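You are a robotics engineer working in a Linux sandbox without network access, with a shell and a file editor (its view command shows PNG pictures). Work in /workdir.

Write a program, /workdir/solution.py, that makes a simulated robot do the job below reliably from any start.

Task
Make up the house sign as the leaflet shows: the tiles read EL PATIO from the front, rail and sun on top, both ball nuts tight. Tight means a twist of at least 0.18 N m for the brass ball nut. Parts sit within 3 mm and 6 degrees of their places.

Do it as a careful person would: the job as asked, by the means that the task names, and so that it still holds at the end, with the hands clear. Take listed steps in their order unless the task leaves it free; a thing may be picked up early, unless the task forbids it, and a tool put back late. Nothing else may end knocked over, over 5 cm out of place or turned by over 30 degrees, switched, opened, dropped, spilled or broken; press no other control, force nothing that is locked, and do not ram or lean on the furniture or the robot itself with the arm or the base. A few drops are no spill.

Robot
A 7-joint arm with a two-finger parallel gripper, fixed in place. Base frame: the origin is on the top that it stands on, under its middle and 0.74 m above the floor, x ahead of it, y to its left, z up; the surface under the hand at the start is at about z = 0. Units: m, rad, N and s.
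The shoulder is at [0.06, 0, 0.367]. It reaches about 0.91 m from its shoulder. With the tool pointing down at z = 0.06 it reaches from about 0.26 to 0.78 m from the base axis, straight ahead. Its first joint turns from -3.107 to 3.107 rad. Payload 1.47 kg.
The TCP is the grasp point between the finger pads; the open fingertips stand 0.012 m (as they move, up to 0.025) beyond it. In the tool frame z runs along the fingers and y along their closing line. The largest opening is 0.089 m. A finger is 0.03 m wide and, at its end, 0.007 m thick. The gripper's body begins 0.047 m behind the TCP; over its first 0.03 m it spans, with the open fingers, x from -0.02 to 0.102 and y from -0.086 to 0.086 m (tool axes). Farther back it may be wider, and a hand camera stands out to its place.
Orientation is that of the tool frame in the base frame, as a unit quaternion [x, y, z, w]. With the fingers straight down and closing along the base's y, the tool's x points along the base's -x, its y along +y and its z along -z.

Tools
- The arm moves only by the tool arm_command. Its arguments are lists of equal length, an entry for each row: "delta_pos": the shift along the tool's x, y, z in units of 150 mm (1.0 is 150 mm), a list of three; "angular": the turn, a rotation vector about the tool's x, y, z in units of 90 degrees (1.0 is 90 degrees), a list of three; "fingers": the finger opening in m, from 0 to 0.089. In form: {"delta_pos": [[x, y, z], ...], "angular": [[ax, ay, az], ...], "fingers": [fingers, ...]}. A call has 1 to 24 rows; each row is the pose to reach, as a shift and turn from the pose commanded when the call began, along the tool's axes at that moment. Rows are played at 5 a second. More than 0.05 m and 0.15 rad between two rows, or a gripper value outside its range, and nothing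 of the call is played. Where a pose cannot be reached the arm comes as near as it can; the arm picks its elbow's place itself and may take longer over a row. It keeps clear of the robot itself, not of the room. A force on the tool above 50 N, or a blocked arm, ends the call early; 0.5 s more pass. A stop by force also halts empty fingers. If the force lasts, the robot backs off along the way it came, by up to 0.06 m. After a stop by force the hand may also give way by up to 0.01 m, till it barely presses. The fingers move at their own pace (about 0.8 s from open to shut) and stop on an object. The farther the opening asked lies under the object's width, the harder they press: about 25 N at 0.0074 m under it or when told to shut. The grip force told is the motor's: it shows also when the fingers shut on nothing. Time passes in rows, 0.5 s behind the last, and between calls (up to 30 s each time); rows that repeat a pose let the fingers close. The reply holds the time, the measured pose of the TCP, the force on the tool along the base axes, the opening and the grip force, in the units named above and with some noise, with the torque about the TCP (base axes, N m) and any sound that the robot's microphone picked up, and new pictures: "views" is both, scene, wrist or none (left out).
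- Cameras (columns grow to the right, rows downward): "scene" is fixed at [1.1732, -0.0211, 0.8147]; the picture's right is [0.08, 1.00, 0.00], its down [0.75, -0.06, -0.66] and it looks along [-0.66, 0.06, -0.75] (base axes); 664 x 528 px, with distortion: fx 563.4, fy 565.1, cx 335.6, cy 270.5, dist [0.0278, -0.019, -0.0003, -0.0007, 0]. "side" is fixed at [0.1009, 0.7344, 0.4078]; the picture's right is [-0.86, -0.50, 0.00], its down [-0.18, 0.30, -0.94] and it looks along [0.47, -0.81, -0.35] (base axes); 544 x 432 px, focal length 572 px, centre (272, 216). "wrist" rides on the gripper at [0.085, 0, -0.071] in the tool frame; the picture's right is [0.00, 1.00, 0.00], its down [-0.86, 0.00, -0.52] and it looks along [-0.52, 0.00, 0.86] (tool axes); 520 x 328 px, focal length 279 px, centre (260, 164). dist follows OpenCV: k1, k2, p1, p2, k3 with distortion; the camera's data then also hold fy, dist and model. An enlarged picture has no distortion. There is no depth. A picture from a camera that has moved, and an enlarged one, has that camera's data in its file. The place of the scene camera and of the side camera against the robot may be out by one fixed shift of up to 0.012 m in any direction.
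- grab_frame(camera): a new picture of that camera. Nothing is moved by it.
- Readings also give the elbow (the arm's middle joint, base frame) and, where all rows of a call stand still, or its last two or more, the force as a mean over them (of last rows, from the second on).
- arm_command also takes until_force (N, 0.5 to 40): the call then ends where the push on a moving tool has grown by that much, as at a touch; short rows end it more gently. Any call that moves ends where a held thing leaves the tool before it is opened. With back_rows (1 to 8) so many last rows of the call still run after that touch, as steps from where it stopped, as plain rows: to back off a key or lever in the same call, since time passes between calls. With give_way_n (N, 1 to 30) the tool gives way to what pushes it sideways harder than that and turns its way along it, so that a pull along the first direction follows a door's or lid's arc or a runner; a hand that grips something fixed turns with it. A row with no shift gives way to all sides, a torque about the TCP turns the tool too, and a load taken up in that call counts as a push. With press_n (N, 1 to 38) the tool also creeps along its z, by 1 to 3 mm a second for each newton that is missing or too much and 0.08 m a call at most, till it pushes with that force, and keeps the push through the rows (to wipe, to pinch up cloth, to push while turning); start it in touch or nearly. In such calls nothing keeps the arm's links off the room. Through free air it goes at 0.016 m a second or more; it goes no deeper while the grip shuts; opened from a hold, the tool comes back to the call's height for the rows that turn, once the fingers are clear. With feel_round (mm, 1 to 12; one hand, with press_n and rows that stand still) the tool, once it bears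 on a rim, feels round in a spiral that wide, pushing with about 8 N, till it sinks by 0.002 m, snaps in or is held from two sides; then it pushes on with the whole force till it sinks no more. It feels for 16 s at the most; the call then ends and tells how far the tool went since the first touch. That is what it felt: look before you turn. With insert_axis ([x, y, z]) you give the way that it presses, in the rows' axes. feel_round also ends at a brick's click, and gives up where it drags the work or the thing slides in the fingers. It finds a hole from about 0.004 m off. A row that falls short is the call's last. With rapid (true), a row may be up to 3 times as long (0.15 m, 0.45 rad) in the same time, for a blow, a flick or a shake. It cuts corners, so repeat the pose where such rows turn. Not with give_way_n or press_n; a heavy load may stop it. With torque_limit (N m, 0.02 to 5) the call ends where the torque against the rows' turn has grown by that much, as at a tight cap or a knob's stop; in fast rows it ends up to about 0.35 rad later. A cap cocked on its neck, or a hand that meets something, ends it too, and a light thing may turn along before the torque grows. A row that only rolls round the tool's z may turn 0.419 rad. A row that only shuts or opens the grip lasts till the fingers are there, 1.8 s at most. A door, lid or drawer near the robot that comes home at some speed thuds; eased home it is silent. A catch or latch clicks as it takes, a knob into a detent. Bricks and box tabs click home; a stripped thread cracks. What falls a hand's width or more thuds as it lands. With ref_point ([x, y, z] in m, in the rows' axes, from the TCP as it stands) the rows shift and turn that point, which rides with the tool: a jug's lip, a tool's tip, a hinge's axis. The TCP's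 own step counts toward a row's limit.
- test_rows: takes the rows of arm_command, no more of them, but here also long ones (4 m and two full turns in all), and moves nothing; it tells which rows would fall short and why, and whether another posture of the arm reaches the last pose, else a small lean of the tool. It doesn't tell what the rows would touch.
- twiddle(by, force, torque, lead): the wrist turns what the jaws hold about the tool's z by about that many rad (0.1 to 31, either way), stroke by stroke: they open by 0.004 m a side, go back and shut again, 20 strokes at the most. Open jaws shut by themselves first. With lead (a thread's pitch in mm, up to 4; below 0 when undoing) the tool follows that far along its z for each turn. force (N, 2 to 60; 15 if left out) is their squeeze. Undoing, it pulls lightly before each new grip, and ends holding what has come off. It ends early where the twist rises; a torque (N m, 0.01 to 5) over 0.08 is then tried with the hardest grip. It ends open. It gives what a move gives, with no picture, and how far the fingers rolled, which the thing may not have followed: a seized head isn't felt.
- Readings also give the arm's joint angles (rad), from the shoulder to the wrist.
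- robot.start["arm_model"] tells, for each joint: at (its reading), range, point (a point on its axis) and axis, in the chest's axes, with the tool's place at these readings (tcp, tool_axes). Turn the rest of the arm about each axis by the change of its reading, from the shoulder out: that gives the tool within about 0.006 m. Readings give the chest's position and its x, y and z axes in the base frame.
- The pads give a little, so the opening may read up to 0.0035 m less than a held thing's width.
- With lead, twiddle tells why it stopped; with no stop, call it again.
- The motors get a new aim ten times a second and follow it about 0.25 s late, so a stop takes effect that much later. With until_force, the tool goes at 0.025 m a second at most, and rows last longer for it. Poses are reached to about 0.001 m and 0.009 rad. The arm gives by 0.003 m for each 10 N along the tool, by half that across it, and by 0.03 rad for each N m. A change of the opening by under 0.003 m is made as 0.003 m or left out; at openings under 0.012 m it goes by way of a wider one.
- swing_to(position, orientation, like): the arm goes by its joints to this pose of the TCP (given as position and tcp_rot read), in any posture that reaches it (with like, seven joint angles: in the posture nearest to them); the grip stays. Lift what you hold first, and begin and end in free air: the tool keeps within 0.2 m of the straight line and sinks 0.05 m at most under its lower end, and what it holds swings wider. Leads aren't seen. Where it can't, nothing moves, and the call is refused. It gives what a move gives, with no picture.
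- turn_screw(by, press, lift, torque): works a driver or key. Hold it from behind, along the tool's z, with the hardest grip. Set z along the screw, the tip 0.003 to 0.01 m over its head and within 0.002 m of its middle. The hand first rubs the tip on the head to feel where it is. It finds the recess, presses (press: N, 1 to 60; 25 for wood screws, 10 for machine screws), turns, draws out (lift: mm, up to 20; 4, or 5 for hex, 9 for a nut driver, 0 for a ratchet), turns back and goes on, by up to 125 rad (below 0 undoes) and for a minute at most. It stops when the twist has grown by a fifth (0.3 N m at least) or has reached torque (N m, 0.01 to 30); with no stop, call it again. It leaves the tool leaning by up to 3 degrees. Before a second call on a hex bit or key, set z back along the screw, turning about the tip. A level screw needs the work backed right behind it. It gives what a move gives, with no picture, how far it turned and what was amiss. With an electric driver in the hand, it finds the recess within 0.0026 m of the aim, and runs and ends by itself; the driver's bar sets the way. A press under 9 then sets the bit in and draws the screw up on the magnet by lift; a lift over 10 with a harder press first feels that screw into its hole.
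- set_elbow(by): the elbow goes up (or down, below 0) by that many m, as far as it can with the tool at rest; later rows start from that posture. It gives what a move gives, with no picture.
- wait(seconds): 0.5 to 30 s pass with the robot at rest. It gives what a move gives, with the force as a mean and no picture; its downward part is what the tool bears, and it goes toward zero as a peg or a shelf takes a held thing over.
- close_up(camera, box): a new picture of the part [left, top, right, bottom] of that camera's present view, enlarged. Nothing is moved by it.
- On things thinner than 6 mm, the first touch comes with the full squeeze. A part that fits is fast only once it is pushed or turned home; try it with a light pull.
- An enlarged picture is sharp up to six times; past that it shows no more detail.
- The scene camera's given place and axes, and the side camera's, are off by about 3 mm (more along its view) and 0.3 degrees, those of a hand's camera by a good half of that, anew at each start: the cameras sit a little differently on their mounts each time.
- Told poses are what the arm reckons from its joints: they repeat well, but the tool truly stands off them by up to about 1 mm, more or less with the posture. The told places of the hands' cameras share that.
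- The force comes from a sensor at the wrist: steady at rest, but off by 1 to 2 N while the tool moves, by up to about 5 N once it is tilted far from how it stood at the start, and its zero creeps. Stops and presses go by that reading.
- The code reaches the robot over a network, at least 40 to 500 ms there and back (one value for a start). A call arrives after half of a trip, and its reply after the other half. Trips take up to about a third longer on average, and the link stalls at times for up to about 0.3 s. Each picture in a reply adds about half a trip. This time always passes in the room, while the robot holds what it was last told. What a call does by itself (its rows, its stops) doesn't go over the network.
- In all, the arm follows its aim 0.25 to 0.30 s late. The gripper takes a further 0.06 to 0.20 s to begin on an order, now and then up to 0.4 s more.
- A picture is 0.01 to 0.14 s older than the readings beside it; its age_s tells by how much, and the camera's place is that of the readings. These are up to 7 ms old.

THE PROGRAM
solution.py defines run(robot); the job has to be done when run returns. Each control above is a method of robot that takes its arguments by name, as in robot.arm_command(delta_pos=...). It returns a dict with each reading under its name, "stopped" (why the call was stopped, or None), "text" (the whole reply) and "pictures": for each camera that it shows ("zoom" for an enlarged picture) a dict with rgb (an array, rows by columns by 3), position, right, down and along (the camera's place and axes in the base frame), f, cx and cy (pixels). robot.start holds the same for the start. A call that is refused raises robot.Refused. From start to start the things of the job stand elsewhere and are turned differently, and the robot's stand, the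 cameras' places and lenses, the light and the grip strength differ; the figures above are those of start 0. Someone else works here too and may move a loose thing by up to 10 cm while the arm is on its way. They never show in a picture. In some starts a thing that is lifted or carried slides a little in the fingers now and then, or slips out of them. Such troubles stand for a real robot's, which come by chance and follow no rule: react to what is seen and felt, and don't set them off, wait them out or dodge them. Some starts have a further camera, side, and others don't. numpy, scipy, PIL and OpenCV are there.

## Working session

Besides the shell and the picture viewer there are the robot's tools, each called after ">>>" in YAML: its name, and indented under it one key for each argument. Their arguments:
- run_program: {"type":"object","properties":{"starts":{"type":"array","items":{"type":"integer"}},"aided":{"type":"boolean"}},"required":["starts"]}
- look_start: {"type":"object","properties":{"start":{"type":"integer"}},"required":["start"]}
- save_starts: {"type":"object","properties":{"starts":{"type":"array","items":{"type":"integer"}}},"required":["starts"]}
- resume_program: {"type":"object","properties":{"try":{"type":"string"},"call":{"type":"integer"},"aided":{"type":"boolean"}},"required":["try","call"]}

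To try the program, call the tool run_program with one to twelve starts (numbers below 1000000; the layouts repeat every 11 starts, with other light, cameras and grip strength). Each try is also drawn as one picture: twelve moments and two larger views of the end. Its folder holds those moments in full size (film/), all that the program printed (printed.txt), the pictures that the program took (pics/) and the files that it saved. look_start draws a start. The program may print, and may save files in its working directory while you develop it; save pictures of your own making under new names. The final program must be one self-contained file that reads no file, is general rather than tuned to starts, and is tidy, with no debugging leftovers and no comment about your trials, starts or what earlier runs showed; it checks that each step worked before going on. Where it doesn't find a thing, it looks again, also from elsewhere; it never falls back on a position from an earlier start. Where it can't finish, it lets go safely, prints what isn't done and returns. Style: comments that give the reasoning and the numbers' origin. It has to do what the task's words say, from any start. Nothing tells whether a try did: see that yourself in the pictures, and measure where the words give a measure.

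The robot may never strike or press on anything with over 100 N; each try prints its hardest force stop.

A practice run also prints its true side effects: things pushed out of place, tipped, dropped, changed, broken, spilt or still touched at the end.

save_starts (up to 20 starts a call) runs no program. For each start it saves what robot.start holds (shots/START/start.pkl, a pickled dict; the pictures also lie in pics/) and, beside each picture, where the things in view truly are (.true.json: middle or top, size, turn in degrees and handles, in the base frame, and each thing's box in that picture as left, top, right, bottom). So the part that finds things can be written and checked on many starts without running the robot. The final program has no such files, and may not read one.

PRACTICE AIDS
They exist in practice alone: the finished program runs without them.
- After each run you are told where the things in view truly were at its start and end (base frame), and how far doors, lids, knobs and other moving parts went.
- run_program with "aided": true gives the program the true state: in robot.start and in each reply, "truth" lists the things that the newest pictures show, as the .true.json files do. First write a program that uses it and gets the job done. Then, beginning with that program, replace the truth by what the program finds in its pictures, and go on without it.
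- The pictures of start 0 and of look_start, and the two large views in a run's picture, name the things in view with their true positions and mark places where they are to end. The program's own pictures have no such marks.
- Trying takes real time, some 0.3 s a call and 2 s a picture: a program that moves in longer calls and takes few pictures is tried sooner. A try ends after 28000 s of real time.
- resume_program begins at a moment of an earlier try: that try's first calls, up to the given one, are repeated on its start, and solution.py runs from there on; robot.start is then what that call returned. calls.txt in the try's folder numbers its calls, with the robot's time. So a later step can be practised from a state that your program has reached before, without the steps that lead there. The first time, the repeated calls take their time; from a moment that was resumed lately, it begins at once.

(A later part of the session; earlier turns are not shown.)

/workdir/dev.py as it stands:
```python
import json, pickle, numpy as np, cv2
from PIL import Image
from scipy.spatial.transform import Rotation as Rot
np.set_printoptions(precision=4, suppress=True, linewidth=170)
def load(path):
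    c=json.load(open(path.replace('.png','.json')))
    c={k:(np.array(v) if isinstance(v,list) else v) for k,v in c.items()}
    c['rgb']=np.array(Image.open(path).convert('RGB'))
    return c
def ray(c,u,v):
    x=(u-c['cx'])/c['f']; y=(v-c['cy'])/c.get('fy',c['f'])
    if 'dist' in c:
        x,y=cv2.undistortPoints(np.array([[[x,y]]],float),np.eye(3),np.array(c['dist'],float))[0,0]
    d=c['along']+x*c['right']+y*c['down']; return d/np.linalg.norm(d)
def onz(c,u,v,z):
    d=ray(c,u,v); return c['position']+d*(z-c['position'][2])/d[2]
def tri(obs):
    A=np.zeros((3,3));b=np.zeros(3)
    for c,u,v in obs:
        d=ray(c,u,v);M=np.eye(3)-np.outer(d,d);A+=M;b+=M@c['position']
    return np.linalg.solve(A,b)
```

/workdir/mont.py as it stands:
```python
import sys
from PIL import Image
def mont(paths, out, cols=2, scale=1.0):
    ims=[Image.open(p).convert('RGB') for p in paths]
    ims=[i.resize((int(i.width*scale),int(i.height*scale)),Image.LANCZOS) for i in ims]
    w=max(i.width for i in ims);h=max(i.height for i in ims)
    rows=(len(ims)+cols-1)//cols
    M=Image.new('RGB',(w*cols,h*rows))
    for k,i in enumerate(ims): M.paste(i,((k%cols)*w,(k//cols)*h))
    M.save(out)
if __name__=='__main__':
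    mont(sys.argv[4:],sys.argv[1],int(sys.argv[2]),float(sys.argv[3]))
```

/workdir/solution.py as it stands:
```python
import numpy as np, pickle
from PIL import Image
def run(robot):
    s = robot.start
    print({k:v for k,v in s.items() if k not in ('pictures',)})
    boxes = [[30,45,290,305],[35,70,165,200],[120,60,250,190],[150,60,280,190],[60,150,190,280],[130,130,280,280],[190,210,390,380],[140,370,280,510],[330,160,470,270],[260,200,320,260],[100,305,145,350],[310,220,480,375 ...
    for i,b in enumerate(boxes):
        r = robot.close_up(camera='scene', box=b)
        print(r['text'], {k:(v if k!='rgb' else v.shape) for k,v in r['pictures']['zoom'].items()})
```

```bash
cd /workdir; cat > xlib.py <<'EOF'
import numpy as np, pickle, time
from scipy.spatial.transform import Rotation as Rot
np.set_printoptions(precision=4, suppress=True, linewidth=170)
def rz(a): return Rot.from_rotvec([0,0,a]).as_matrix()
def down(yaw, pitch=0.0, roll=0.0):
    # tool x along yaw; pitch>0 points the fingers toward tool x
    c,s=np.cos(yaw),np.sin(yaw)
    R=np.array([[c,s,0],[s,-c,0],[0,0,-1.]])
    return R@Rot.from_rotvec([0,pitch,0]).as_matrix()@Rot.from_rotvec([roll,0,0]).as_matrix()
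class Arm:
    def __init__(s,robot):
        s.r=robot; s.take(robot.start); s.f=s.last['opening']
    def take(s,d):
        s.last=d; s.p=np.array(d['position']); s.R=Rot.from_quat(d['tcp_rot']).as_matrix(); return d
    def move(s,p=None,R=None,f=None,step=0.045,hold=0,**kw):
        p=s.p if p is None else np.array(p,float); R=s.R if R is None else R
        if f is not None: s.f=f
        while True:
            dp=s.R.T@(p-s.p); dr=Rot.from_matrix(s.R.T@R).as_rotvec()
            n=max(1,int(np.ceil(max(np.linalg.norm(dp)/step,np.linalg.norm(dr)/0.14))))
            k=np.r_[np.arange(1,n+1)/n,np.ones(hold)][:24]
            d=s.take(s.r.arm_command(delta_pos=(k[:,None]*dp/0.15).tolist(),angular=(k[:,None]*dr/(np.pi/2)).tolist(),fingers=[float(min(s.f,0.089))]*len(k),**kw))
            if n<=24 or d['stopped']: break
        print('move',p,'err',(s.p-p)*1000,Rot.from_matrix(R.T@s.R).as_rotvec(),d['stopped'],d['joint angles'],d['force'],d['opening'])
        return d
    def swing(s,p,R,like=None):
        kw={} if like is None else dict(like=list(map(float,like)))
        d=s.take(s.r.swing_to(position=list(map(float,p)),orientation=Rot.from_matrix(R).as_quat().tolist(),**kw))
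        print('swing',d['text']); return d
    def zoom(s,pt,mag,cam='wrist'):
        pc=np.array([0.085,0,-0.071]); al=np.array([-0.5185,0,0.8551]); dn=np.array([-0.8551,0,-0.5185])
        q=s.R.T@(np.array(pt)-s.p)-pc
        u=260+279.2*q[1]/(q@al); v=164+279.2*(q@dn)/(q@al)
        w,h=260/mag,164/mag
        u=np.clip(u,w,520-w); v=np.clip(v,h,328-h)
        d=s.r.close_up(camera='wrist',box=[float(u-w),float(v-h),float(u+w),float(v+h)])
        print(d['text'],d['pictures']['zoom']['rgb'].shape)
        return d
EOF
cat xlib.py > solution.py; cat >> solution.py <<'EOF'
def run(robot):
    a=Arm(robot)
    t=time.time()
    yaw=np.radians(-45.3); u=np.array([np.cos(yaw),np.sin(yaw),0]); n=np.array([-u[1],u[0],0]); Z=np.array([0,0,1.])
    c=np.array([0.5187,-0.0264,0])
    a.move([0.45,0.15,0.33],down(np.radians(100)))
    a.move(c+Z*0.3,down(yaw))
    d=robot.grab_frame(camera='wrist'); print(d['text'], d.keys())
    a.move(c+Z*0.3,down(yaw))
    # straight down onto the pockets
    Rv=down(yaw,np.radians(31.2))
    def campose(cp,R): return cp-R@np.array([0.085,0,-0.071])
    a.move(campose(c+Z*0.19,Rv),Rv)
    robot.grab_frame(camera='wrist')
    a.zoom(c+Z*0.03,4)
    a.move(campose(c+u*0.14+Z*0.27,Rv),Rv)
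    robot.grab_frame(camera='wrist')
    a.zoom(c+u*0.18+Z*0.03,4)
    a.move(c+Z*0.3,down(yaw))
    # from the front
    R=down(yaw+np.pi/2,np.radians(-15))
    a.move(c+Z*0.3,R)
    a.move(c+Z*0.14+n*0.06+u*0.15,R)
    robot.grab_frame(camera='wrist')
    a.zoom(c+u*0.205+Z*0.11,3)
    a.zoom(c+u*0.18+Z*0.02,3)
    a.move(c+Z*0.14+n*0.06-u*0.0,R,f=0.02)
    robot.grab_frame(camera='wrist')
    a.zoom(c+Z*0.02,4)
    robot.grab_frame(camera='side')
    a.move(c+Z*0.3,down(yaw),f=0.0,hold=4)
    robot.grab_frame(camera='wrist')
    robot.grab_frame(camera='side')
    print(time.time()-t)
EOF
```

```text
(no output)
```

>>> run_program:
  starts: [0]

```text
start 0: the program ran to its end; ended at 28 s after 23 calls; force stops 0; side effects: none; picture: runs/004_start0/film.png
truly, at the start (base frame, m): lemon tile middle [0.787, -0.217, 0.05], turned 150.0 degrees; letter e tile middle [0.303, 0.238, 0.05], turned 147.0 degrees; letter l tile middle [0.854, -0.151, 0.05], turned 150.0 degrees; flower tile middle [0.276, 0.149, 0.05], turned 147.0 degrees; letter p tile middle [0.388, 0.184, 0.05], turned 147.0 degrees; letter a tile middle [0.811, -0.126, 0.05], turned 150.0 degrees; letter t tile middle [0.318, 0.122, 0.05], turned 147.0 degrees; letter i tile middle [0.744, -0.192, 0.05], turned 150.0 degrees; letter o tile middle [0.767, -0.101, 0.05], turned 150.0 degrees; lemon tile middle [0.345, 0.211, 0.05], turned 147.0 degrees; top rail middle [0.509, 0.16, 0.016], turned 134.0 degrees; sun crest middle [0.368, -0.041, 0.044], turned 107.0 degrees; brass ball nut middle [0.575, -0.337, 0.022], turned 173.0 degrees; brass ball nut middle [0.221, 0.114, 0.022], turned 166.0 degrees; tile stand middle [0.321, 0.173, 0.013], turned 147.0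 degrees
truly, at the end (base frame, m): lemon tile middle [0.787, -0.217, 0.05], turned 150.0 degrees; letter e tile middle [0.303, 0.238, 0.05], turned 147.0 degrees; letter l tile middle [0.854, -0.151, 0.05], turned 150.0 degrees; flower tile middle [0.276, 0.149, 0.05], turned 147.0 degrees; letter p tile middle [0.388, 0.184, 0.05], turned 147.0 degrees; letter a tile middle [0.811, -0.126, 0.05], turned 150.0 degrees; letter t tile middle [0.318, 0.122, 0.05], turned 147.0 degrees; letter i tile middle [0.744, -0.192, 0.05], turned 150.0 degrees; letter o tile middle [0.767, -0.101, 0.05], turned 150.0 degrees; lemon tile middle [0.345, 0.211, 0.05], turned 147.0 degrees; top rail middle [0.509, 0.16, 0.016], turned 134.0 degrees; sun crest middle [0.368, -0.041, 0.044], turned 107.0 degrees; brass ball nut middle [0.575, -0.337, 0.022], turned 173.0 degrees; brass ball nut middle [0.221, 0.114, 0.022], turned 166.0 degrees; crest stand middle [0.368, -0.041, 0.013], turned 107.0 degrees; house sign leaflet middle [0.276, -0.248, 0.133], turned 134.0 degrees
move [0.45 0.15 0.33] err [-0.2  0.1 -0.2] [-0.0031  0.0026  0.0032] None [0.443, -0.175, -0.073, 2.222, -0.012, 1.091, -1.365] [0.0, -0.2, 0.0] 0.0888
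move [ 0.5187 -0.0264  0.3   ] err [ 1.  -0.1  0.7] [-0.0023 -0.0055 -0.0047] None [0.108, 0.002, -0.168, 2.115, 0.003, 1.03, 0.726] [0.0, -0.2, 0.1] 0.0888
taken dict_keys(['stopped', 'text', 'taken', 'pictures'])
move [ 0.5187 -0.0264  0.3   ] err [-0.5  0.5 -0.8] [-0.0032  0.0078  0.0016] None [0.112, -0.007, -0.164, 2.133, -0.009, 1.012, 0.744] [0.1, -0.1, -0.1] 0.0888
move [ 0.4934 -0.0009  0.0852] err [ 0.3702 -0.2362  0.8632] [ 0.0031 -0.0013 -0.001 ] None [0.471, 0.398, -0.428, 2.426, -1.593, 0.251, 2.44] [-0.2, 0.7, -0.1] 0.0888
4.00 times; it has an f, cx and cy of its own (328, 520, 3)
move [ 0.5919 -0.1004  0.1652] err [-0.5051  0.2757 -0.8368] [ 0.0018 -0.0054 -0.0021] None [0.159, 0.358, -0.349, 2.241, -1.014, 0.229, 1.604] [-0.1, 0.6, 0.2] 0.0888
4.00 times; it has an f, cx and cy of its own (328, 520, 3)
move [ 0.5187 -0.0264  0.3   ] err [-0.2  1.4 -0.2] [0.0023 0.0055 0.0042] None [-0.035, -0.009, -0.019, 2.133, -0.002, 1.012, 0.742] [0.0, -0.4, 0.2] 0.0888
move [ 0.5187 -0.0264  0.3   ] err [ 0.2 -0.2 -0.4] [-0.0005 -0.0053  0.002 ] None [-0.023, 0.141, 0.056, 1.93, -0.197, 1.272, -0.668] [0.5, 0.0, -0.2] 0.0888
move [ 0.6669 -0.0908  0.14  ] err [0.1428 0.8162 1.5   ] [-0.0004  0.0037 -0.0018] None [-0.086, 0.838, 0.009, 1.333, -0.222, 1.15, -0.752] [0.5, -0.2, -0.2] 0.0888
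3.00 times; it has an f, cx and cy of its own (328, 520, 3)
3.00 times; it has an f, cx and cy of its own (328, 520, 3)
move [0.5613 0.0158 0.14  ] err [ 0.552  -0.8037 -0.7   ] [ 0.0006  0.0018 -0.    ] None [0.044, 0.513, 0.054, 1.894, -0.232, 0.951, -0.531] [0.4, -0.3, -0.2] 0.0196
4.00 times; it has an f, cx and cy of its own (328, 520, 3)
move [ 0.5187 -0.0264  0.3   ] err [-0.2  0.8 -0.2] [ 0.0003 -0.0045 -0.0021] None [0.049, -0.003, -0.106, 2.128, 0.002, 1.021, 0.731] [0.0, -0.2, 0.0] 0.0
22.06162190437317
```

```bash
cd /workdir; ls runs/004_start0/pics | grep png; cat runs/004_start0/calls.txt | cut -c1-150; P=runs/004_start0/pics; python3 mont.py pics/m1.png 3 1.2 $(ls $P/*.png | tail -n +4)
```

```text
000_scene.png
000_side.png
000_wrist.png
004_wrist.png
007_wrist.png
008_zoom.png
010_wrist.png
012_zoom.png
017_wrist.png
018_zoom.png
019_zoom.png
022_wrist.png
023_zoom.png
024_side.png
027_wrist.png
028_side.png
1 2.6 s arm_command
2 7.1 s arm_command
3 7.2 s grab_frame
4 8.2 s arm_command
5 10.1 s arm_command
6 10.2 s grab_frame
7 10.4 s close_up
8 12.0 s arm_command
9 12.1 s grab_frame
10 12.3 s close_up
11 13.9 s arm_command
12 17.2 s arm_command
13 19.9 s arm_command
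14 20.0 s grab_frame
15 20.2 s close_up
16 20.4 s close_up
17 22.7 s arm_command
18 22.8 s grab_frame
19 23.0 s close_up
20 23.2 s grab_frame
21 27.9 s arm_command
22 28.1 s grab_frame
23 28.3 s grab_frame
```

View /workdir/pics/m1.png

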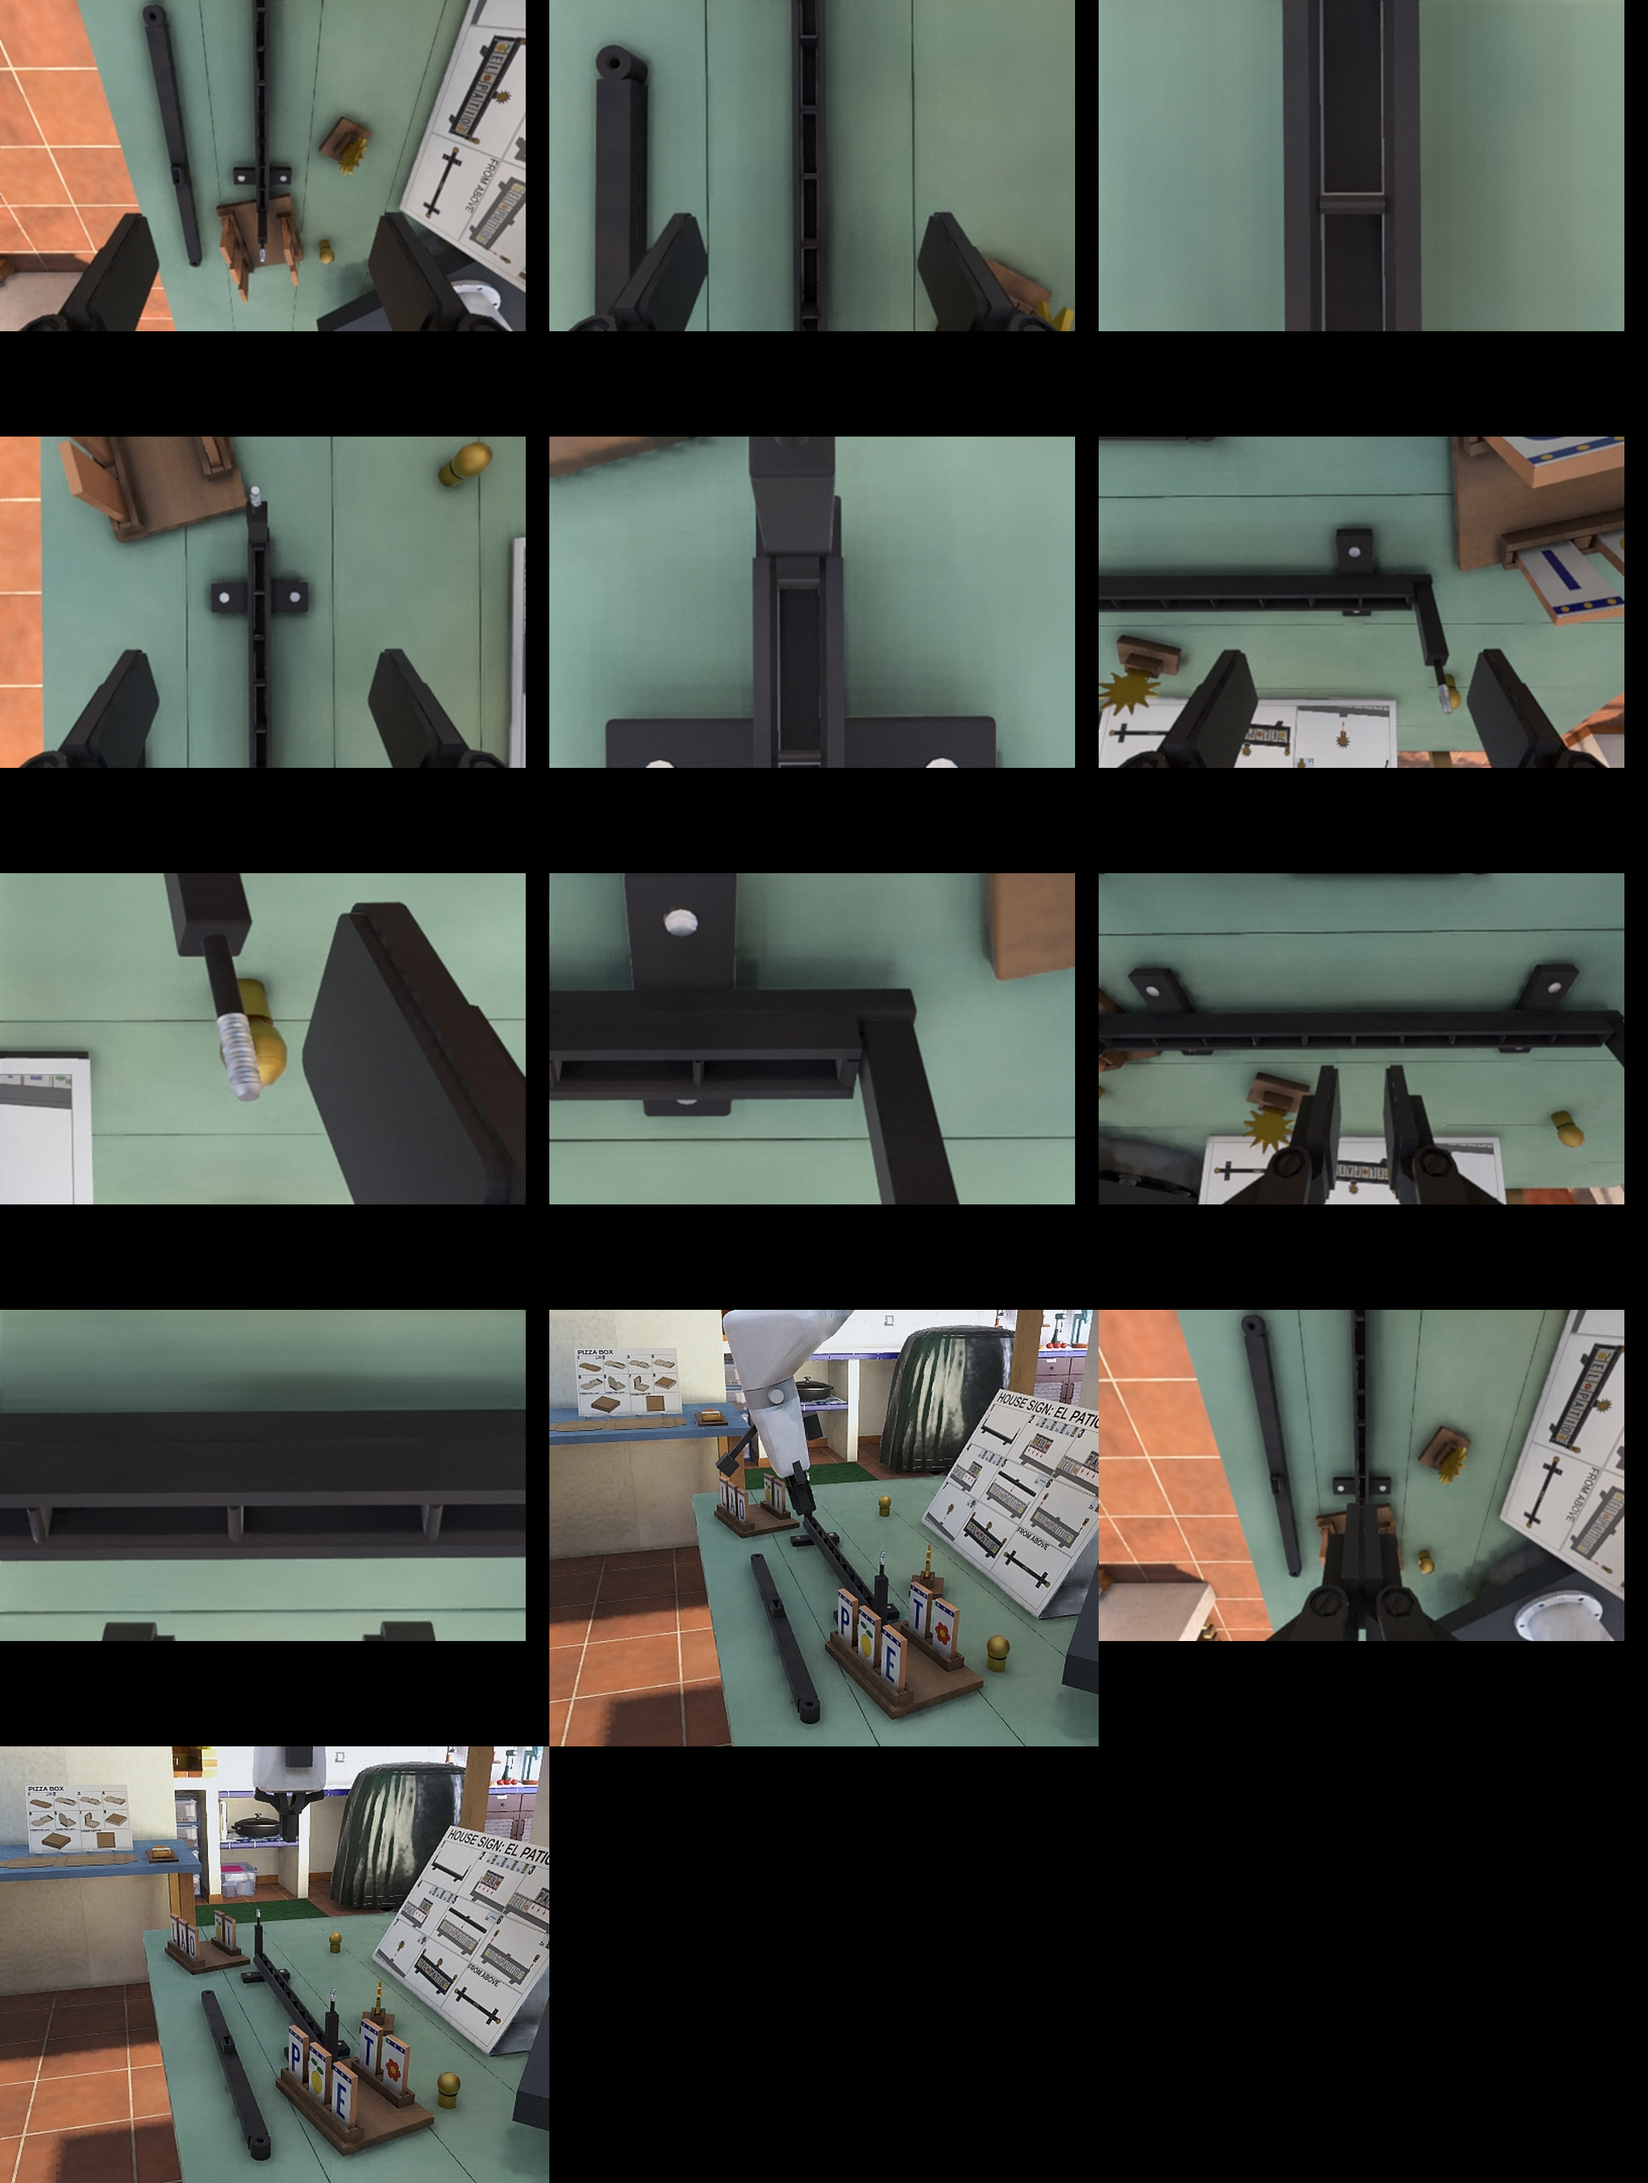

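```bash
cd /workdir; cat >> dev.py <<'EOF'
def show(paths,out,scale=1.5,gamma=0.5,cols=2,grid=50,draw=None):
    ims=[]
    for k,p in enumerate(paths):
        im=np.array(Image.open(p).convert('RGB')) if isinstance(p,str) else p
        im=(255*(im/255.)**gamma).astype(np.uint8)
        im=cv2.resize(im,None,fx=scale,fy=scale,interpolation=cv2.INTER_CUBIC)
        if grid:
            for x in range(0,int(im.shape[1]/scale),grid):
                cv2.line(im,(int(x*scale),0),(int(x*scale),8),(255,0,0),1); cv2.putText(im,str(x),(int(x*scale)+2,18),0,0.4,(255,0,0),1)
            for y in range(grid,int(im.shape[0]/scale),grid):
                cv2.line(im,(0,int(y*scale)),(8,int(y*scale)),(255,0,0),1); cv2.putText(im,str(y),(10,int(y*scale)+4),0,0.4,(255,0,0),1)
        if draw: draw(k,im)
        ims.append(im)
    h=max(i.shape[0] for i in ims);w=max(i.shape[1] for i in ims);rows=(len(ims)+cols-1)//cols
    M=np.zeros((h*rows,w*cols,3),np.uint8)
    for k,i in enumerate(ims): M[k//cols*h:k//cols*h+i.shape[0],k%cols*w:k%cols*w+i.shape[1]]=i
    Image.fromarray(M).save(out)
EOF
python3 - <<'EOF'
from dev import *
P='runs/004_start0/pics/'
show([P+f'{k}_zoom.png' for k in ('008','012','018','019')],'pics/m1.png',1.6)
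for k in ('008','012','018','019','023'): print(open(P+k+'_zoom.json').read())
EOF
```

```text
{"position": [0.5198, -0.026, 0.1901], "right": [-0.7092, -0.705, -0.0029], "down": [-0.705, 0.7092, 0.0006], "along": [0.0016, 0.0025, -1.0], "f": 1116.8, "cx": 258.0, "cy": 162.0, "age_s": 0.046}
{"position": [0.6175, -0.1265, 0.2686], "right": [-0.7096, -0.7047, -0.0033], "down": [-0.7047, 0.7096, 0.0013], "along": [0.0014, 0.0032, -1.0], "f": 1116.8, "cx": 259.6, "cy": 357.6, "age_s": 0.029}
{"position": [0.7391, -0.0188, 0.1879], "right": [0.7048, -0.7094, -0.0006], "down": [-0.4936, -0.491, 0.7178], "along": [-0.5095, -0.5056, -0.6962], "f": 837.1, "cx": -12.1, "cy": -108.2, "age_s": 0.021}
{"position": [0.739, -0.0189, 0.1878], "right": [0.7048, -0.7094, -0.0007], "down": [-0.4935, -0.4909, 0.7179], "along": [-0.5097, -0.5056, -0.6961], "f": 837.7, "cx": 150.6, "cy": 197.8, "age_s": 0.044}
{"position": [0.6336, 0.0851, 0.1851], "right": [0.7025, -0.7117, -0.0005], "down": [-0.4947, -0.4889, 0.7184], "along": [-0.5116, -0.5046, -0.6956], "f": 1116.8, "cx": 264.4, "cy": 206.0, "age_s": 0.022}
```

View /workdir/pics/m1.png

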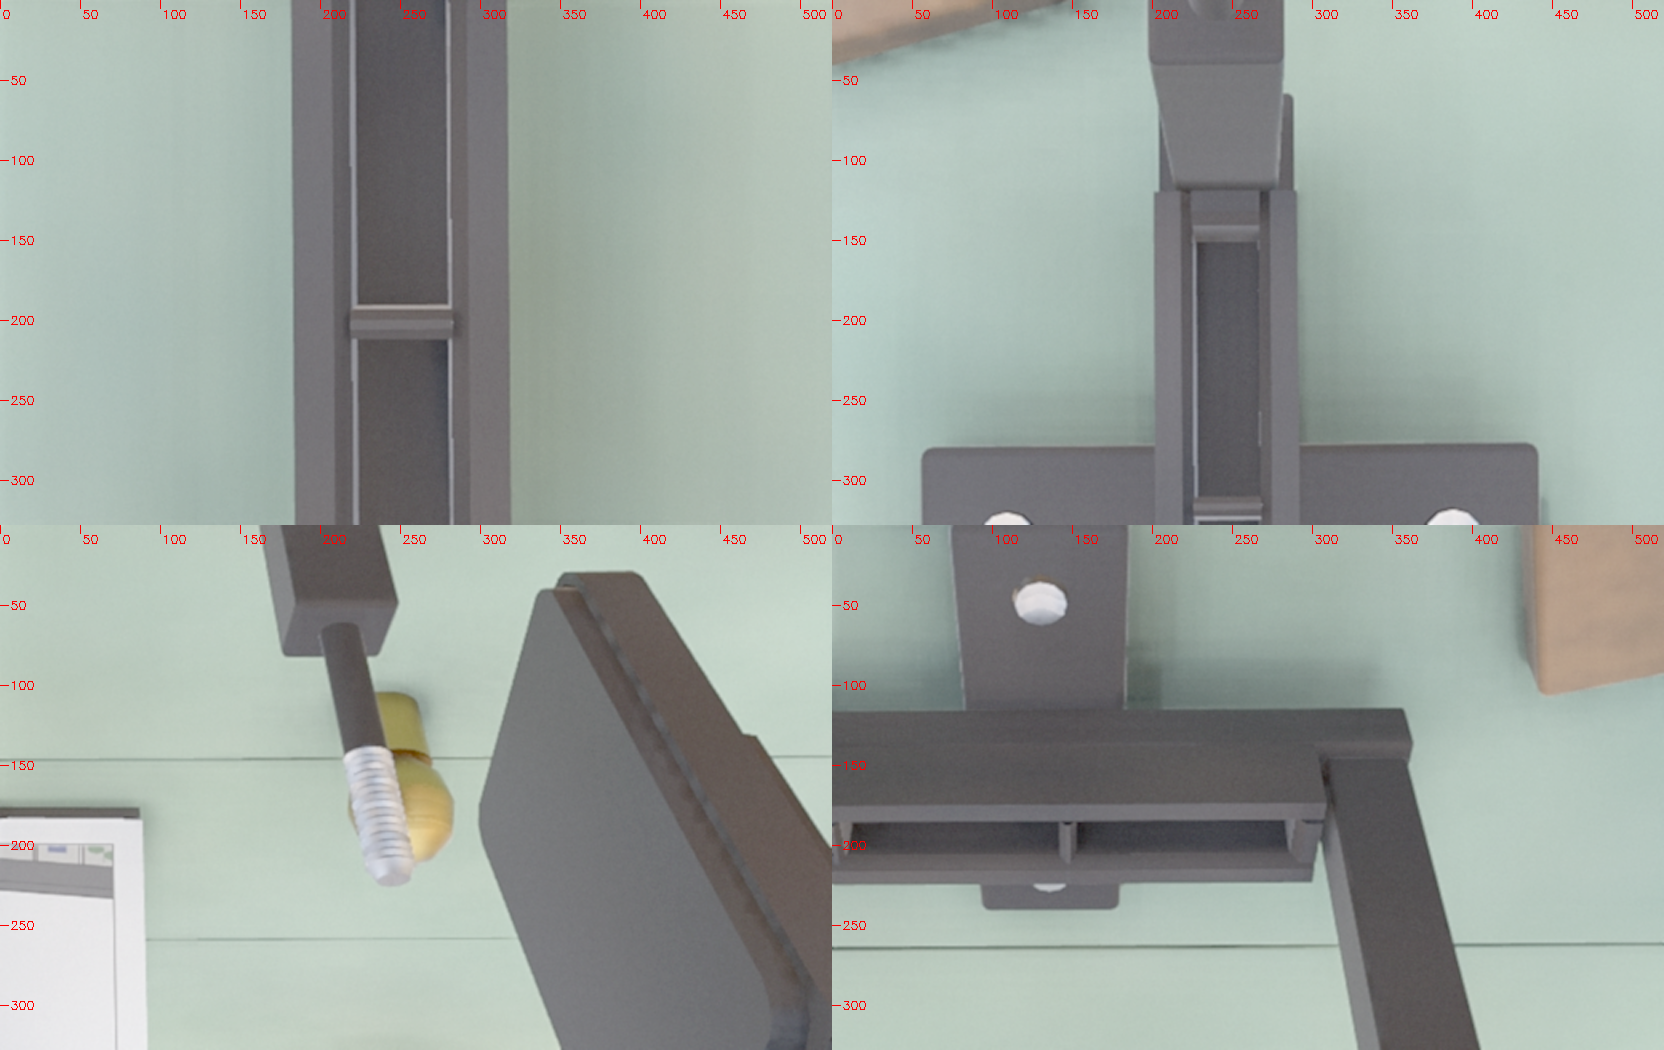

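```bash
cd /workdir; cat xlib.py > solution.py; cat >> solution.py <<'EOF'
def run(robot):
    a=Arm(robot)
    yaw=np.radians(-45.3); u=np.array([np.cos(yaw),np.sin(yaw),0]); n=np.array([-u[1],u[0],0]); Z=np.array([0,0,1.])
    c=np.array([0.5187,-0.0264,0])
    cp,cR=a.p.copy(),a.R.copy()
    def go(p,R,hold=0,tag='',n=None,**kw):
        nonlocal cp,cR
        dp=cR.T@(p-cp); dr=Rot.from_matrix(cR.T@R).as_rotvec()
        n=n or max(1,int(np.ceil(max(np.linalg.norm(dp)/0.045,np.linalg.norm(dr)/0.14))))
        k=np.r_[np.arange(1,n+1)/n,np.ones(hold)]
        d=a.take(robot.arm_command(delta_pos=(k[:,None]*dp/0.15).tolist(),angular=(k[:,None]*dr/(np.pi/2)).tolist(),fingers=[0.089]*len(k),**kw))
        cp,cR=p.copy(),R
        print(tag,'t',d['t'],'err',(a.p-p)*1000,Rot.from_matrix(a.R@R.T).as_rotvec()*1000,d['stopped'],d['joint angles'],d['force'])
    go(np.array([0.45,0.15,0.33]),down(np.radians(100)))
    R=down(yaw)
    go(c+Z*0.3,R)
    for i in range(2):
        a.take(robot.wait(seconds=1)); print('wait',(a.p-cp)*1000,Rot.from_matrix(a.R@R.T).as_rotvec()*1000,a.last['joint angles'])
    for i in range(2): go(c+Z*0.3,R,tag='same')
    p=c+Z*0.15
    go(p,R,tag='down')
    for i in range(6): p=p+u*0.0003; go(p,R,tag='u+')
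    for i in range(6): p=p-n*0.0003; go(p,R,tag='n-')
    for i in range(6): p=p-Z*0.001; go(p,R,tag='z-')
    for i in range(6): R=rz(0.002)@R; go(p,R,tag='yaw+')
    for i in range(3): p=p-Z*0.01; go(p,R,tag='z-- slow',n=5)
    for i in range(3): p=p+u*0.03; go(p,R,tag='u++ hold',hold=3)
    for i in range(3): p=p-Z*0.01; go(p,R,tag='z-- until',until_force=5)
    print(a.last['text'])
    r=robot.test_rows(delta_pos=[[1,0,0],[2,0,0],[3,0,0]],angular=[[0,0,0]]*3,fingers=[0.089]*3); print(r)
    r=robot.test_rows(delta_pos=[[0.1,0,0]],angular=[[0,0,0]],fingers=[0.089]); print(r)
EOF
```

```text
(no output)
```

>>> run_program:
  starts: [0]

```text
start 0: the program ran to its end; ended at 47 s after 42 calls; force stops 0; side effects: none; picture: runs/005_start0/film.png
truly, at the start (base frame, m): lemon tile middle [0.787, -0.217, 0.05], turned 150.0 degrees; letter e tile middle [0.303, 0.238, 0.05], turned 147.0 degrees; letter l tile middle [0.854, -0.151, 0.05], turned 150.0 degrees; flower tile middle [0.276, 0.149, 0.05], turned 147.0 degrees; letter p tile middle [0.388, 0.184, 0.05], turned 147.0 degrees; letter a tile middle [0.811, -0.126, 0.05], turned 150.0 degrees; letter t tile middle [0.318, 0.122, 0.05], turned 147.0 degrees; letter i tile middle [0.744, -0.192, 0.05], turned 150.0 degrees; letter o tile middle [0.767, -0.101, 0.05], turned 150.0 degrees; lemon tile middle [0.345, 0.211, 0.05], turned 147.0 degrees; top rail middle [0.509, 0.16, 0.016], turned 134.0 degrees; sun crest middle [0.368, -0.041, 0.044], turned 107.0 degrees; brass ball nut middle [0.575, -0.337, 0.022], turned 173.0 degrees; brass ball nut middle [0.221, 0.114, 0.022], turned 166.0 degrees; tile stand middle [0.321, 0.173, 0.013], turned 147.0 degrees
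truly, at the end (base frame, m): lemon tile middle [0.787, -0.217, 0.05], turned 150.0 degrees; letter e tile middle [0.303, 0.238, 0.05], turned 147.0 degrees; letter l tile middle [0.854, -0.151, 0.05], turned 150.0 degrees; flower tile middle [0.276, 0.149, 0.05], turned 147.0 degrees; letter p tile middle [0.388, 0.184, 0.05], turned 147.0 degrees; letter a tile middle [0.811, -0.126, 0.05], turned 150.0 degrees; letter t tile middle [0.318, 0.122, 0.05], turned 147.0 degrees; letter i tile middle [0.744, -0.192, 0.05], turned 150.0 degrees; letter o tile middle [0.767, -0.101, 0.05], turned 150.0 degrees; lemon tile middle [0.345, 0.211, 0.05], turned 147.0 degrees; top rail middle [0.509, 0.16, 0.016], turned 134.0 degrees; sun crest middle [0.368, -0.041, 0.044], turned 107.0 degrees; brass ball nut middle [0.575, -0.337, 0.022], turned 173.0 degrees; brass ball nut middle [0.221, 0.114, 0.022], turned 166.0 degrees; tile stand middle [0.788, -0.165, 0.013], turned 150.0 degrees; crest stand middle [0.368, -0.041, 0.013], turned 107.0 degrees
[0.089, 0.281, -0.148, 2.283, 0.07, 0.585, 0.675] [0.0, -0.2, 0.0]
yaw+ t 33.6 err [-0.5867 -0.0545 -0.5   ] [-2.9381  3.3715  1.0518] None [0.087, 0.281, -0.148, 2.283, 0.07, 0.585, 0.668] [0.1, -0.2, 0.1]
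yaw+ t 34.5 err [-0.5867 -0.0545 -0.5   ] [-2.9415  3.3685 -0.9482] None [0.087, 0.281, -0.148, 2.283, 0.07, 0.585, 0.668] [0.2, -0.3, 0.0]
z-- slow t 36.1 err [-0.0867 -0.2545 -0.1   ] [-2.9415  3.3685 -0.9482] None [0.084, 0.307, -0.143, 2.283, 0.077, 0.56, 0.663] [0.1, -0.2, 0.0]
z-- slow t 37.8 err [-0.2867 -0.0545 -0.6   ] [-2.9415  3.3685 -0.9482] None [0.082, 0.333, -0.14, 2.283, 0.086, 0.532, 0.656] [0.0, -0.1, 0.2]
z-- slow t 39.5 err [-0.2867  0.4455 -0.3   ] [-2.9415  3.3685 -0.9482] None [0.079, 0.358, -0.134, 2.283, 0.093, 0.508, 0.653] [0.0, -0.2, 0.0]
u++ hold t 40.9 err [-0.7885 -0.1305 -0.4   ] [-2.9415  3.3685 -0.9482] None [0.038, 0.412, -0.138, 2.196, 0.103, 0.543, 0.604] [0.1, -0.1, 0.0]
u++ hold t 42.4 err [-0.4904  0.1935 -0.6   ] [-2.9415  3.3685 -0.9482] None [0.0, 0.469, -0.141, 2.098, 0.112, 0.583, 0.562] [0.1, 0.0, -0.1]
u++ hold t 43.9 err [-0.2922  0.4175 -0.5   ] [-2.9415  3.3685 -0.9482] None [-0.037, 0.531, -0.141, 1.995, 0.119, 0.627, 0.525] [0.0, -0.2, 0.0]
z-- until t 45.0 err [-0.3922  0.4175  0.    ] [-2.9415  3.3685 -0.9482] None [-0.04, 0.552, -0.138, 1.995, 0.122, 0.606, 0.522] [0.1, -0.2, 0.0]
z-- until t 46.0 err [-0.4922  0.6175 -0.8   ] [-0.3321  4.4597 -0.9482] None [-0.044, 0.576, -0.134, 1.993, 0.127, 0.583, 0.518] [0.1, -0.2, -0.1]
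z-- until t 47.1 err [-0.4922  0.5175 -0.1   ] [-2.9415  3.3685 -0.9482] None [-0.045, 0.599, -0.129, 1.99, 0.133, 0.564, 0.515] [0.1, -0.2, 0.0]
t: 47.1
position: [0.5815, -0.0924, 0.0839]
tcp_rot: [0.925, -0.38, -0.001, 0.002]
force: [0.1, -0.2, 0.0]
ft_torque: [0.03, 0.02, 0.0]
opening: 0.0888
grip_force: 0.0
joint angles: [-0.045, 0.599, -0.129, 1.99, 0.133, 0.564, 0.515]
elbow: [0.268, -0.0162, 0.58]
joints allow a turn about the tool's z of: [3.142, -4.363]
chest position: [-0.0001, -0.0, 0.3671]
chest axes: [[1.0, 0.0, 0.0], [0.0, 1.0, 0.0], [0.0, 0.0, 1.0]]
{'stopped': None, 'text': 'would fall short: row 2, 3 (row 2: the arm is stretched; short by 0.078 m and 0.0 rad; no clear posture reaches the last pose from here)', 'would fall short': 'row 2, 3 (row 2: the arm is stretched; short by 0.078 m and 0.0 rad; no clear posture reaches the last pose from here)', 'pictures': {}}
{'stopped': None, 'text': 'every row is in reach', 'every row is in reach': '', 'pictures': {}}
```

```bash
cd /workdir; cat runs/005_start0/printed.txt | cut -c1-260 | head -32
```

```text
 t 2.6 err [-0.1  0.1 -0.5] [3.8558 4.5952 2.4346] None [0.443, -0.169, -0.075, 2.217, -0.009, 1.096, -1.374] [0.1, -0.1, 0.0]
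 t 7.1 err [-0.7 -0.1 -0.2] [-1.075   2.6147 -1.5623] None [0.11, -0.003, -0.168, 2.126, -0.003, 1.023, 0.738] [0.1, 0.0, 0.2]
wait [-0.7  0.3  0. ] [-2.9222  3.3872  2.1292] [0.11, -0.005, -0.166, 2.128, -0.003, 1.023, 0.737]
wait [-0.8  0.3  0. ] [-2.9222  3.3872  2.1292] [0.11, -0.005, -0.166, 2.128, -0.003, 1.023, 0.737]
same t 11.2 err [-0.8  0.3  0. ] [-2.9222  3.3872  2.1292] None [0.11, -0.005, -0.166, 2.128, -0.003, 1.023, 0.737] [0.0, -0.1, 0.2]
same t 12.1 err [-0.8  0.3  0. ] [-2.9222  3.3872  2.1292] None [0.11, -0.005, -0.166, 2.128, -0.003, 1.023, 0.737] [0.1, 0.0, 0.2]
down t 13.6 err [0.3 0.1 0.2] [-1.0759  2.6168  2.1292] None [0.094, 0.267, -0.15, 2.278, 0.065, 0.606, 0.686] [0.2, -0.2, 0.2]
u+ t 14.4 err [-0.411   0.7132  0.1   ] [-2.9222  3.3872  2.1292] None [0.096, 0.265, -0.15, 2.279, 0.065, 0.602, 0.686] [-0.1, -0.1, -0.1]
u+ t 15.3 err [ 0.478  -0.2735  0.    ] [-2.9222  3.3872  2.1292] None [0.093, 0.269, -0.15, 2.276, 0.066, 0.604, 0.684] [-0.1, -0.2, -0.1]
u+ t 16.2 err [ 0.1669  0.0397 -0.1   ] [-2.9222  3.3872  2.1292] None [0.094, 0.269, -0.15, 2.276, 0.065, 0.604, 0.684] [0.0, -0.2, 0.0]
u+ t 17.1 err [-0.0441  0.253  -0.1   ] [-2.9222  3.3872  2.1292] None [0.094, 0.269, -0.15, 2.276, 0.065, 0.604, 0.684] [0.0, -0.3, -0.1]
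u+ t 17.9 err [-0.2551  0.4662 -0.1   ] [-2.9222  3.3872  2.1292] None [0.094, 0.269, -0.15, 2.276, 0.065, 0.604, 0.684] [0.0, -0.2, -0.1]
u+ t 18.8 err [-0.4661  0.6794 -0.1   ] [-2.9222  3.3872  2.1292] None [0.094, 0.269, -0.15, 2.276, 0.065, 0.604, 0.684] [-0.1, -0.1, -0.1]
n- t 19.7 err [-0.3529 -0.3095  0.1   ] [-2.9222  3.3872  2.1292] None [0.093, 0.269, -0.15, 2.276, 0.066, 0.604, 0.681] [0.0, -0.2, -0.1]
n- t 20.5 err [-0.1396  0.0015  0.1   ] [-2.9222  3.3872  2.1292] None [0.093, 0.269, -0.15, 2.276, 0.066, 0.604, 0.682] [0.0, -0.2, -0.1]
n- t 21.4 err [0.0736 0.2125 0.1   ] [-2.9222  3.3872  2.1292] None [0.093, 0.269, -0.15, 2.276, 0.066, 0.604, 0.682] [0.0, -0.3, -0.1]
n- t 22.3 err [0.2868 0.4235 0.1   ] [-2.9222  3.3872  2.1292] None [0.093, 0.269, -0.15, 2.276, 0.066, 0.604, 0.682] [0.0, -0.1, -0.1]
n- t 23.1 err [0.5001 0.6345 0.1   ] [-2.9222  3.3872  2.1292] None [0.093, 0.269, -0.15, 2.276, 0.066, 0.604, 0.682] [0.0, -0.2, -0.1]
n- t 24.0 err [-0.5867  0.0455 -0.2   ] [-2.9222  3.3872  2.1292] None [0.091, 0.265, -0.152, 2.281, 0.066, 0.602, 0.679] [-0.1, -0.2, 0.0]
z- t 24.9 err [-0.2867  0.0455  0.    ] [-2.9222  3.3872  2.1292] None [0.091, 0.269, -0.15, 2.281, 0.066, 0.599, 0.679] [0.0, -0.2, 0.1]
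z- t 25.7 err [-0.4867  0.0455 -0.1   ] [-2.9222  3.3872  2.1292] None [0.091, 0.271, -0.15, 2.281, 0.066, 0.597, 0.679] [0.0, -0.2, 0.0]
z- t 26.6 err [-0.4867  0.0455 -0.2   ] [-2.9222  3.3872  2.1292] None [0.089, 0.274, -0.15, 2.281, 0.068, 0.593, 0.677] [0.1, 0.0, 0.0]
z- t 27.5 err [-0.5867 -0.0545 -0.4   ] [-2.9222  3.3872  2.1292] None [0.089, 0.276, -0.15, 2.281, 0.068, 0.59, 0.677] [0.0, -0.2, 0.0]
z- t 28.3 err [-0.6867 -0.0545 -0.6   ] [-2.9222  3.3872  2.1292] None [0.089, 0.279, -0.15, 2.283, 0.07, 0.588, 0.677] [-0.1, -0.1, 0.0]
z- t 29.2 err [-0.5867 -0.0545 -0.6   ] [-2.9222  3.3872  2.1292] None [0.089, 0.281, -0.148, 2.283, 0.07, 0.585, 0.675] [0.0, -0.2, 0.1]
yaw+ t 30.1 err [-0.5867 -0.0545 -0.4   ] [-2.9256  3.3843  0.1292] None [0.089, 0.281, -0.148, 2.283, 0.07, 0.585, 0.675] [0.1, -0.2, -0.1]
yaw+ t 31.0 err [-0.5867 -0.0545 -0.4   ] [-2.929   3.3813 -1.8708] None [0.089, 0.281, -0.148, 2.283, 0.07, 0.585, 0.675] [0.0, -0.2, 0.0]
yaw+ t 31.8 err [-0.5867 -0.0545 -0.4   ] [-2.9323  3.3784 -3.8708] None [0.089, 0.281, -0.148, 2.283, 0.07, 0.585, 0.675] [0.0, -0.1, 0.0]
yaw+ t 32.7 err [-0.5867 -0.0545 -0.4   ] [-2.9357  3.3755 -5.8708] None [0.089, 0.281, -0.148, 2.283, 0.07, 0.585, 0.675] [0.0, -0.2, 0.0]
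yaw+ t 33.6 err [-0.5867 -0.0545 -0.5   ] [-2.9381  3.3715  1.0518] None [0.087, 0.281, -0.148, 2.283, 0.07, 0.585, 0.668] [0.1, -0.2, 0.1]
yaw+ t 34.5 err [-0.5867 -0.0545 -0.5   ] [-2.9415  3.3685 -0.9482] None [0.087, 0.281, -0.148, 2.283, 0.07, 0.585, 0.668] [0.2, -0.3, 0.0]
z-- slow t 36.1 err [-0.0867 -0.2545 -0.1   ] [-2.9415  3.3685 -0.9482] None [0.084, 0.307, -0.143, 2.283, 0.077, 0.56, 0.663] [0.1, -0.2, 0.0]
```

```bash
cd /workdir; cat xlib.py > solution.py; cat >> solution.py <<'EOF'
def run(robot):
    a=Arm(robot); D=np.radians
    yaw=D(-45.3); u=np.array([np.cos(yaw),np.sin(yaw),0]); n=np.array([-u[1],u[0],0]); Z=np.array([0,0,1.])
    c=np.array([0.5187,-0.0264,0])
    def view(pt,dist,yw,pitch,mags,up=8):
        R=down(D(yw),D(pitch)); ang=D(31.2-up)
        d=R@np.array([-np.sin(ang),0,np.cos(ang)])
        p=np.array(pt)-d*dist-R@np.array([0.085,0,-0.071])
        if np.linalg.norm(p-a.p)>0.1:
            a.move([a.p[0],a.p[1],max(a.p[2],0.2)]); a.move([p[0],p[1],max(p[2],0.2)],R)
        a.move(p,R,hold=1)
        for m in mags: a.zoom(pt,m)
    def side(pt,w):
        s=robot.start['pictures']['side']; q=np.array(pt)-s['position']; z=q@s['along']
        uu,vv=s['cx']+s['f']*(q@s['right'])/z,s['cy']+s['f']*(q@s['down'])/z; h=s['f']*w/z/2
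        robot.close_up(camera='side',box=[uu-h,vv-h*.8,uu+h,vv+h*.8])
    a.move([0.45,0.15,0.33],down(D(100)))
    # gripper seen from the side camera
    P=np.array([0.36,0.28,0.2])
    a.move(P,down(D(30)),f=0.008,hold=3); side(P+Z*0.07,0.3); side(P,0.12)
    a.move(P,down(D(120)),hold=1); side(P+Z*0.07,0.3)
    a.move(P,f=0.03,hold=4); side(P+Z*0.07,0.3)
    a.move(P,down(D(45)),f=0.089)
    ru=np.array([np.cos(D(-46)),np.sin(D(-46)),0]); rc=np.array([0.509,0.16,0])
    view([0.321,0.173,0.04],0.26,57,-20,[1.6])
    view([0.321,0.173,0.04],0.26,-33,10,[1.6])
    view(rc+Z*0.03,0.17,-46,20,[4])
    view(rc+Z*0.02,0.17,44,-30,[4])
    view(rc+ru*0.204+Z*0.01,0.17,44,-30,[4])
    view(rc+ru*0.204+Z*0.01,0.19,-46,20,[4])
    view(rc+ru*0.204+Z*0.01,0.19,-46,-10,[4])
    view([0.368,-0.041,0.04],0.25,17,-25,[3.5])
    view([0.368,-0.041,0.04],0.2,107,15,[3.5])
    view([0.575,-0.337,0.022],0.18,10,-25,[4])
    # frame
    for s in (0.16,-0.16):
        for yw,pt in ((-45,5),(45,-10),(134 if s<0 else -110,0)):
            view(c+u*s+Z*0.04,0.27,yw,pt,[2])
EOF
```

```text
(no output)
```

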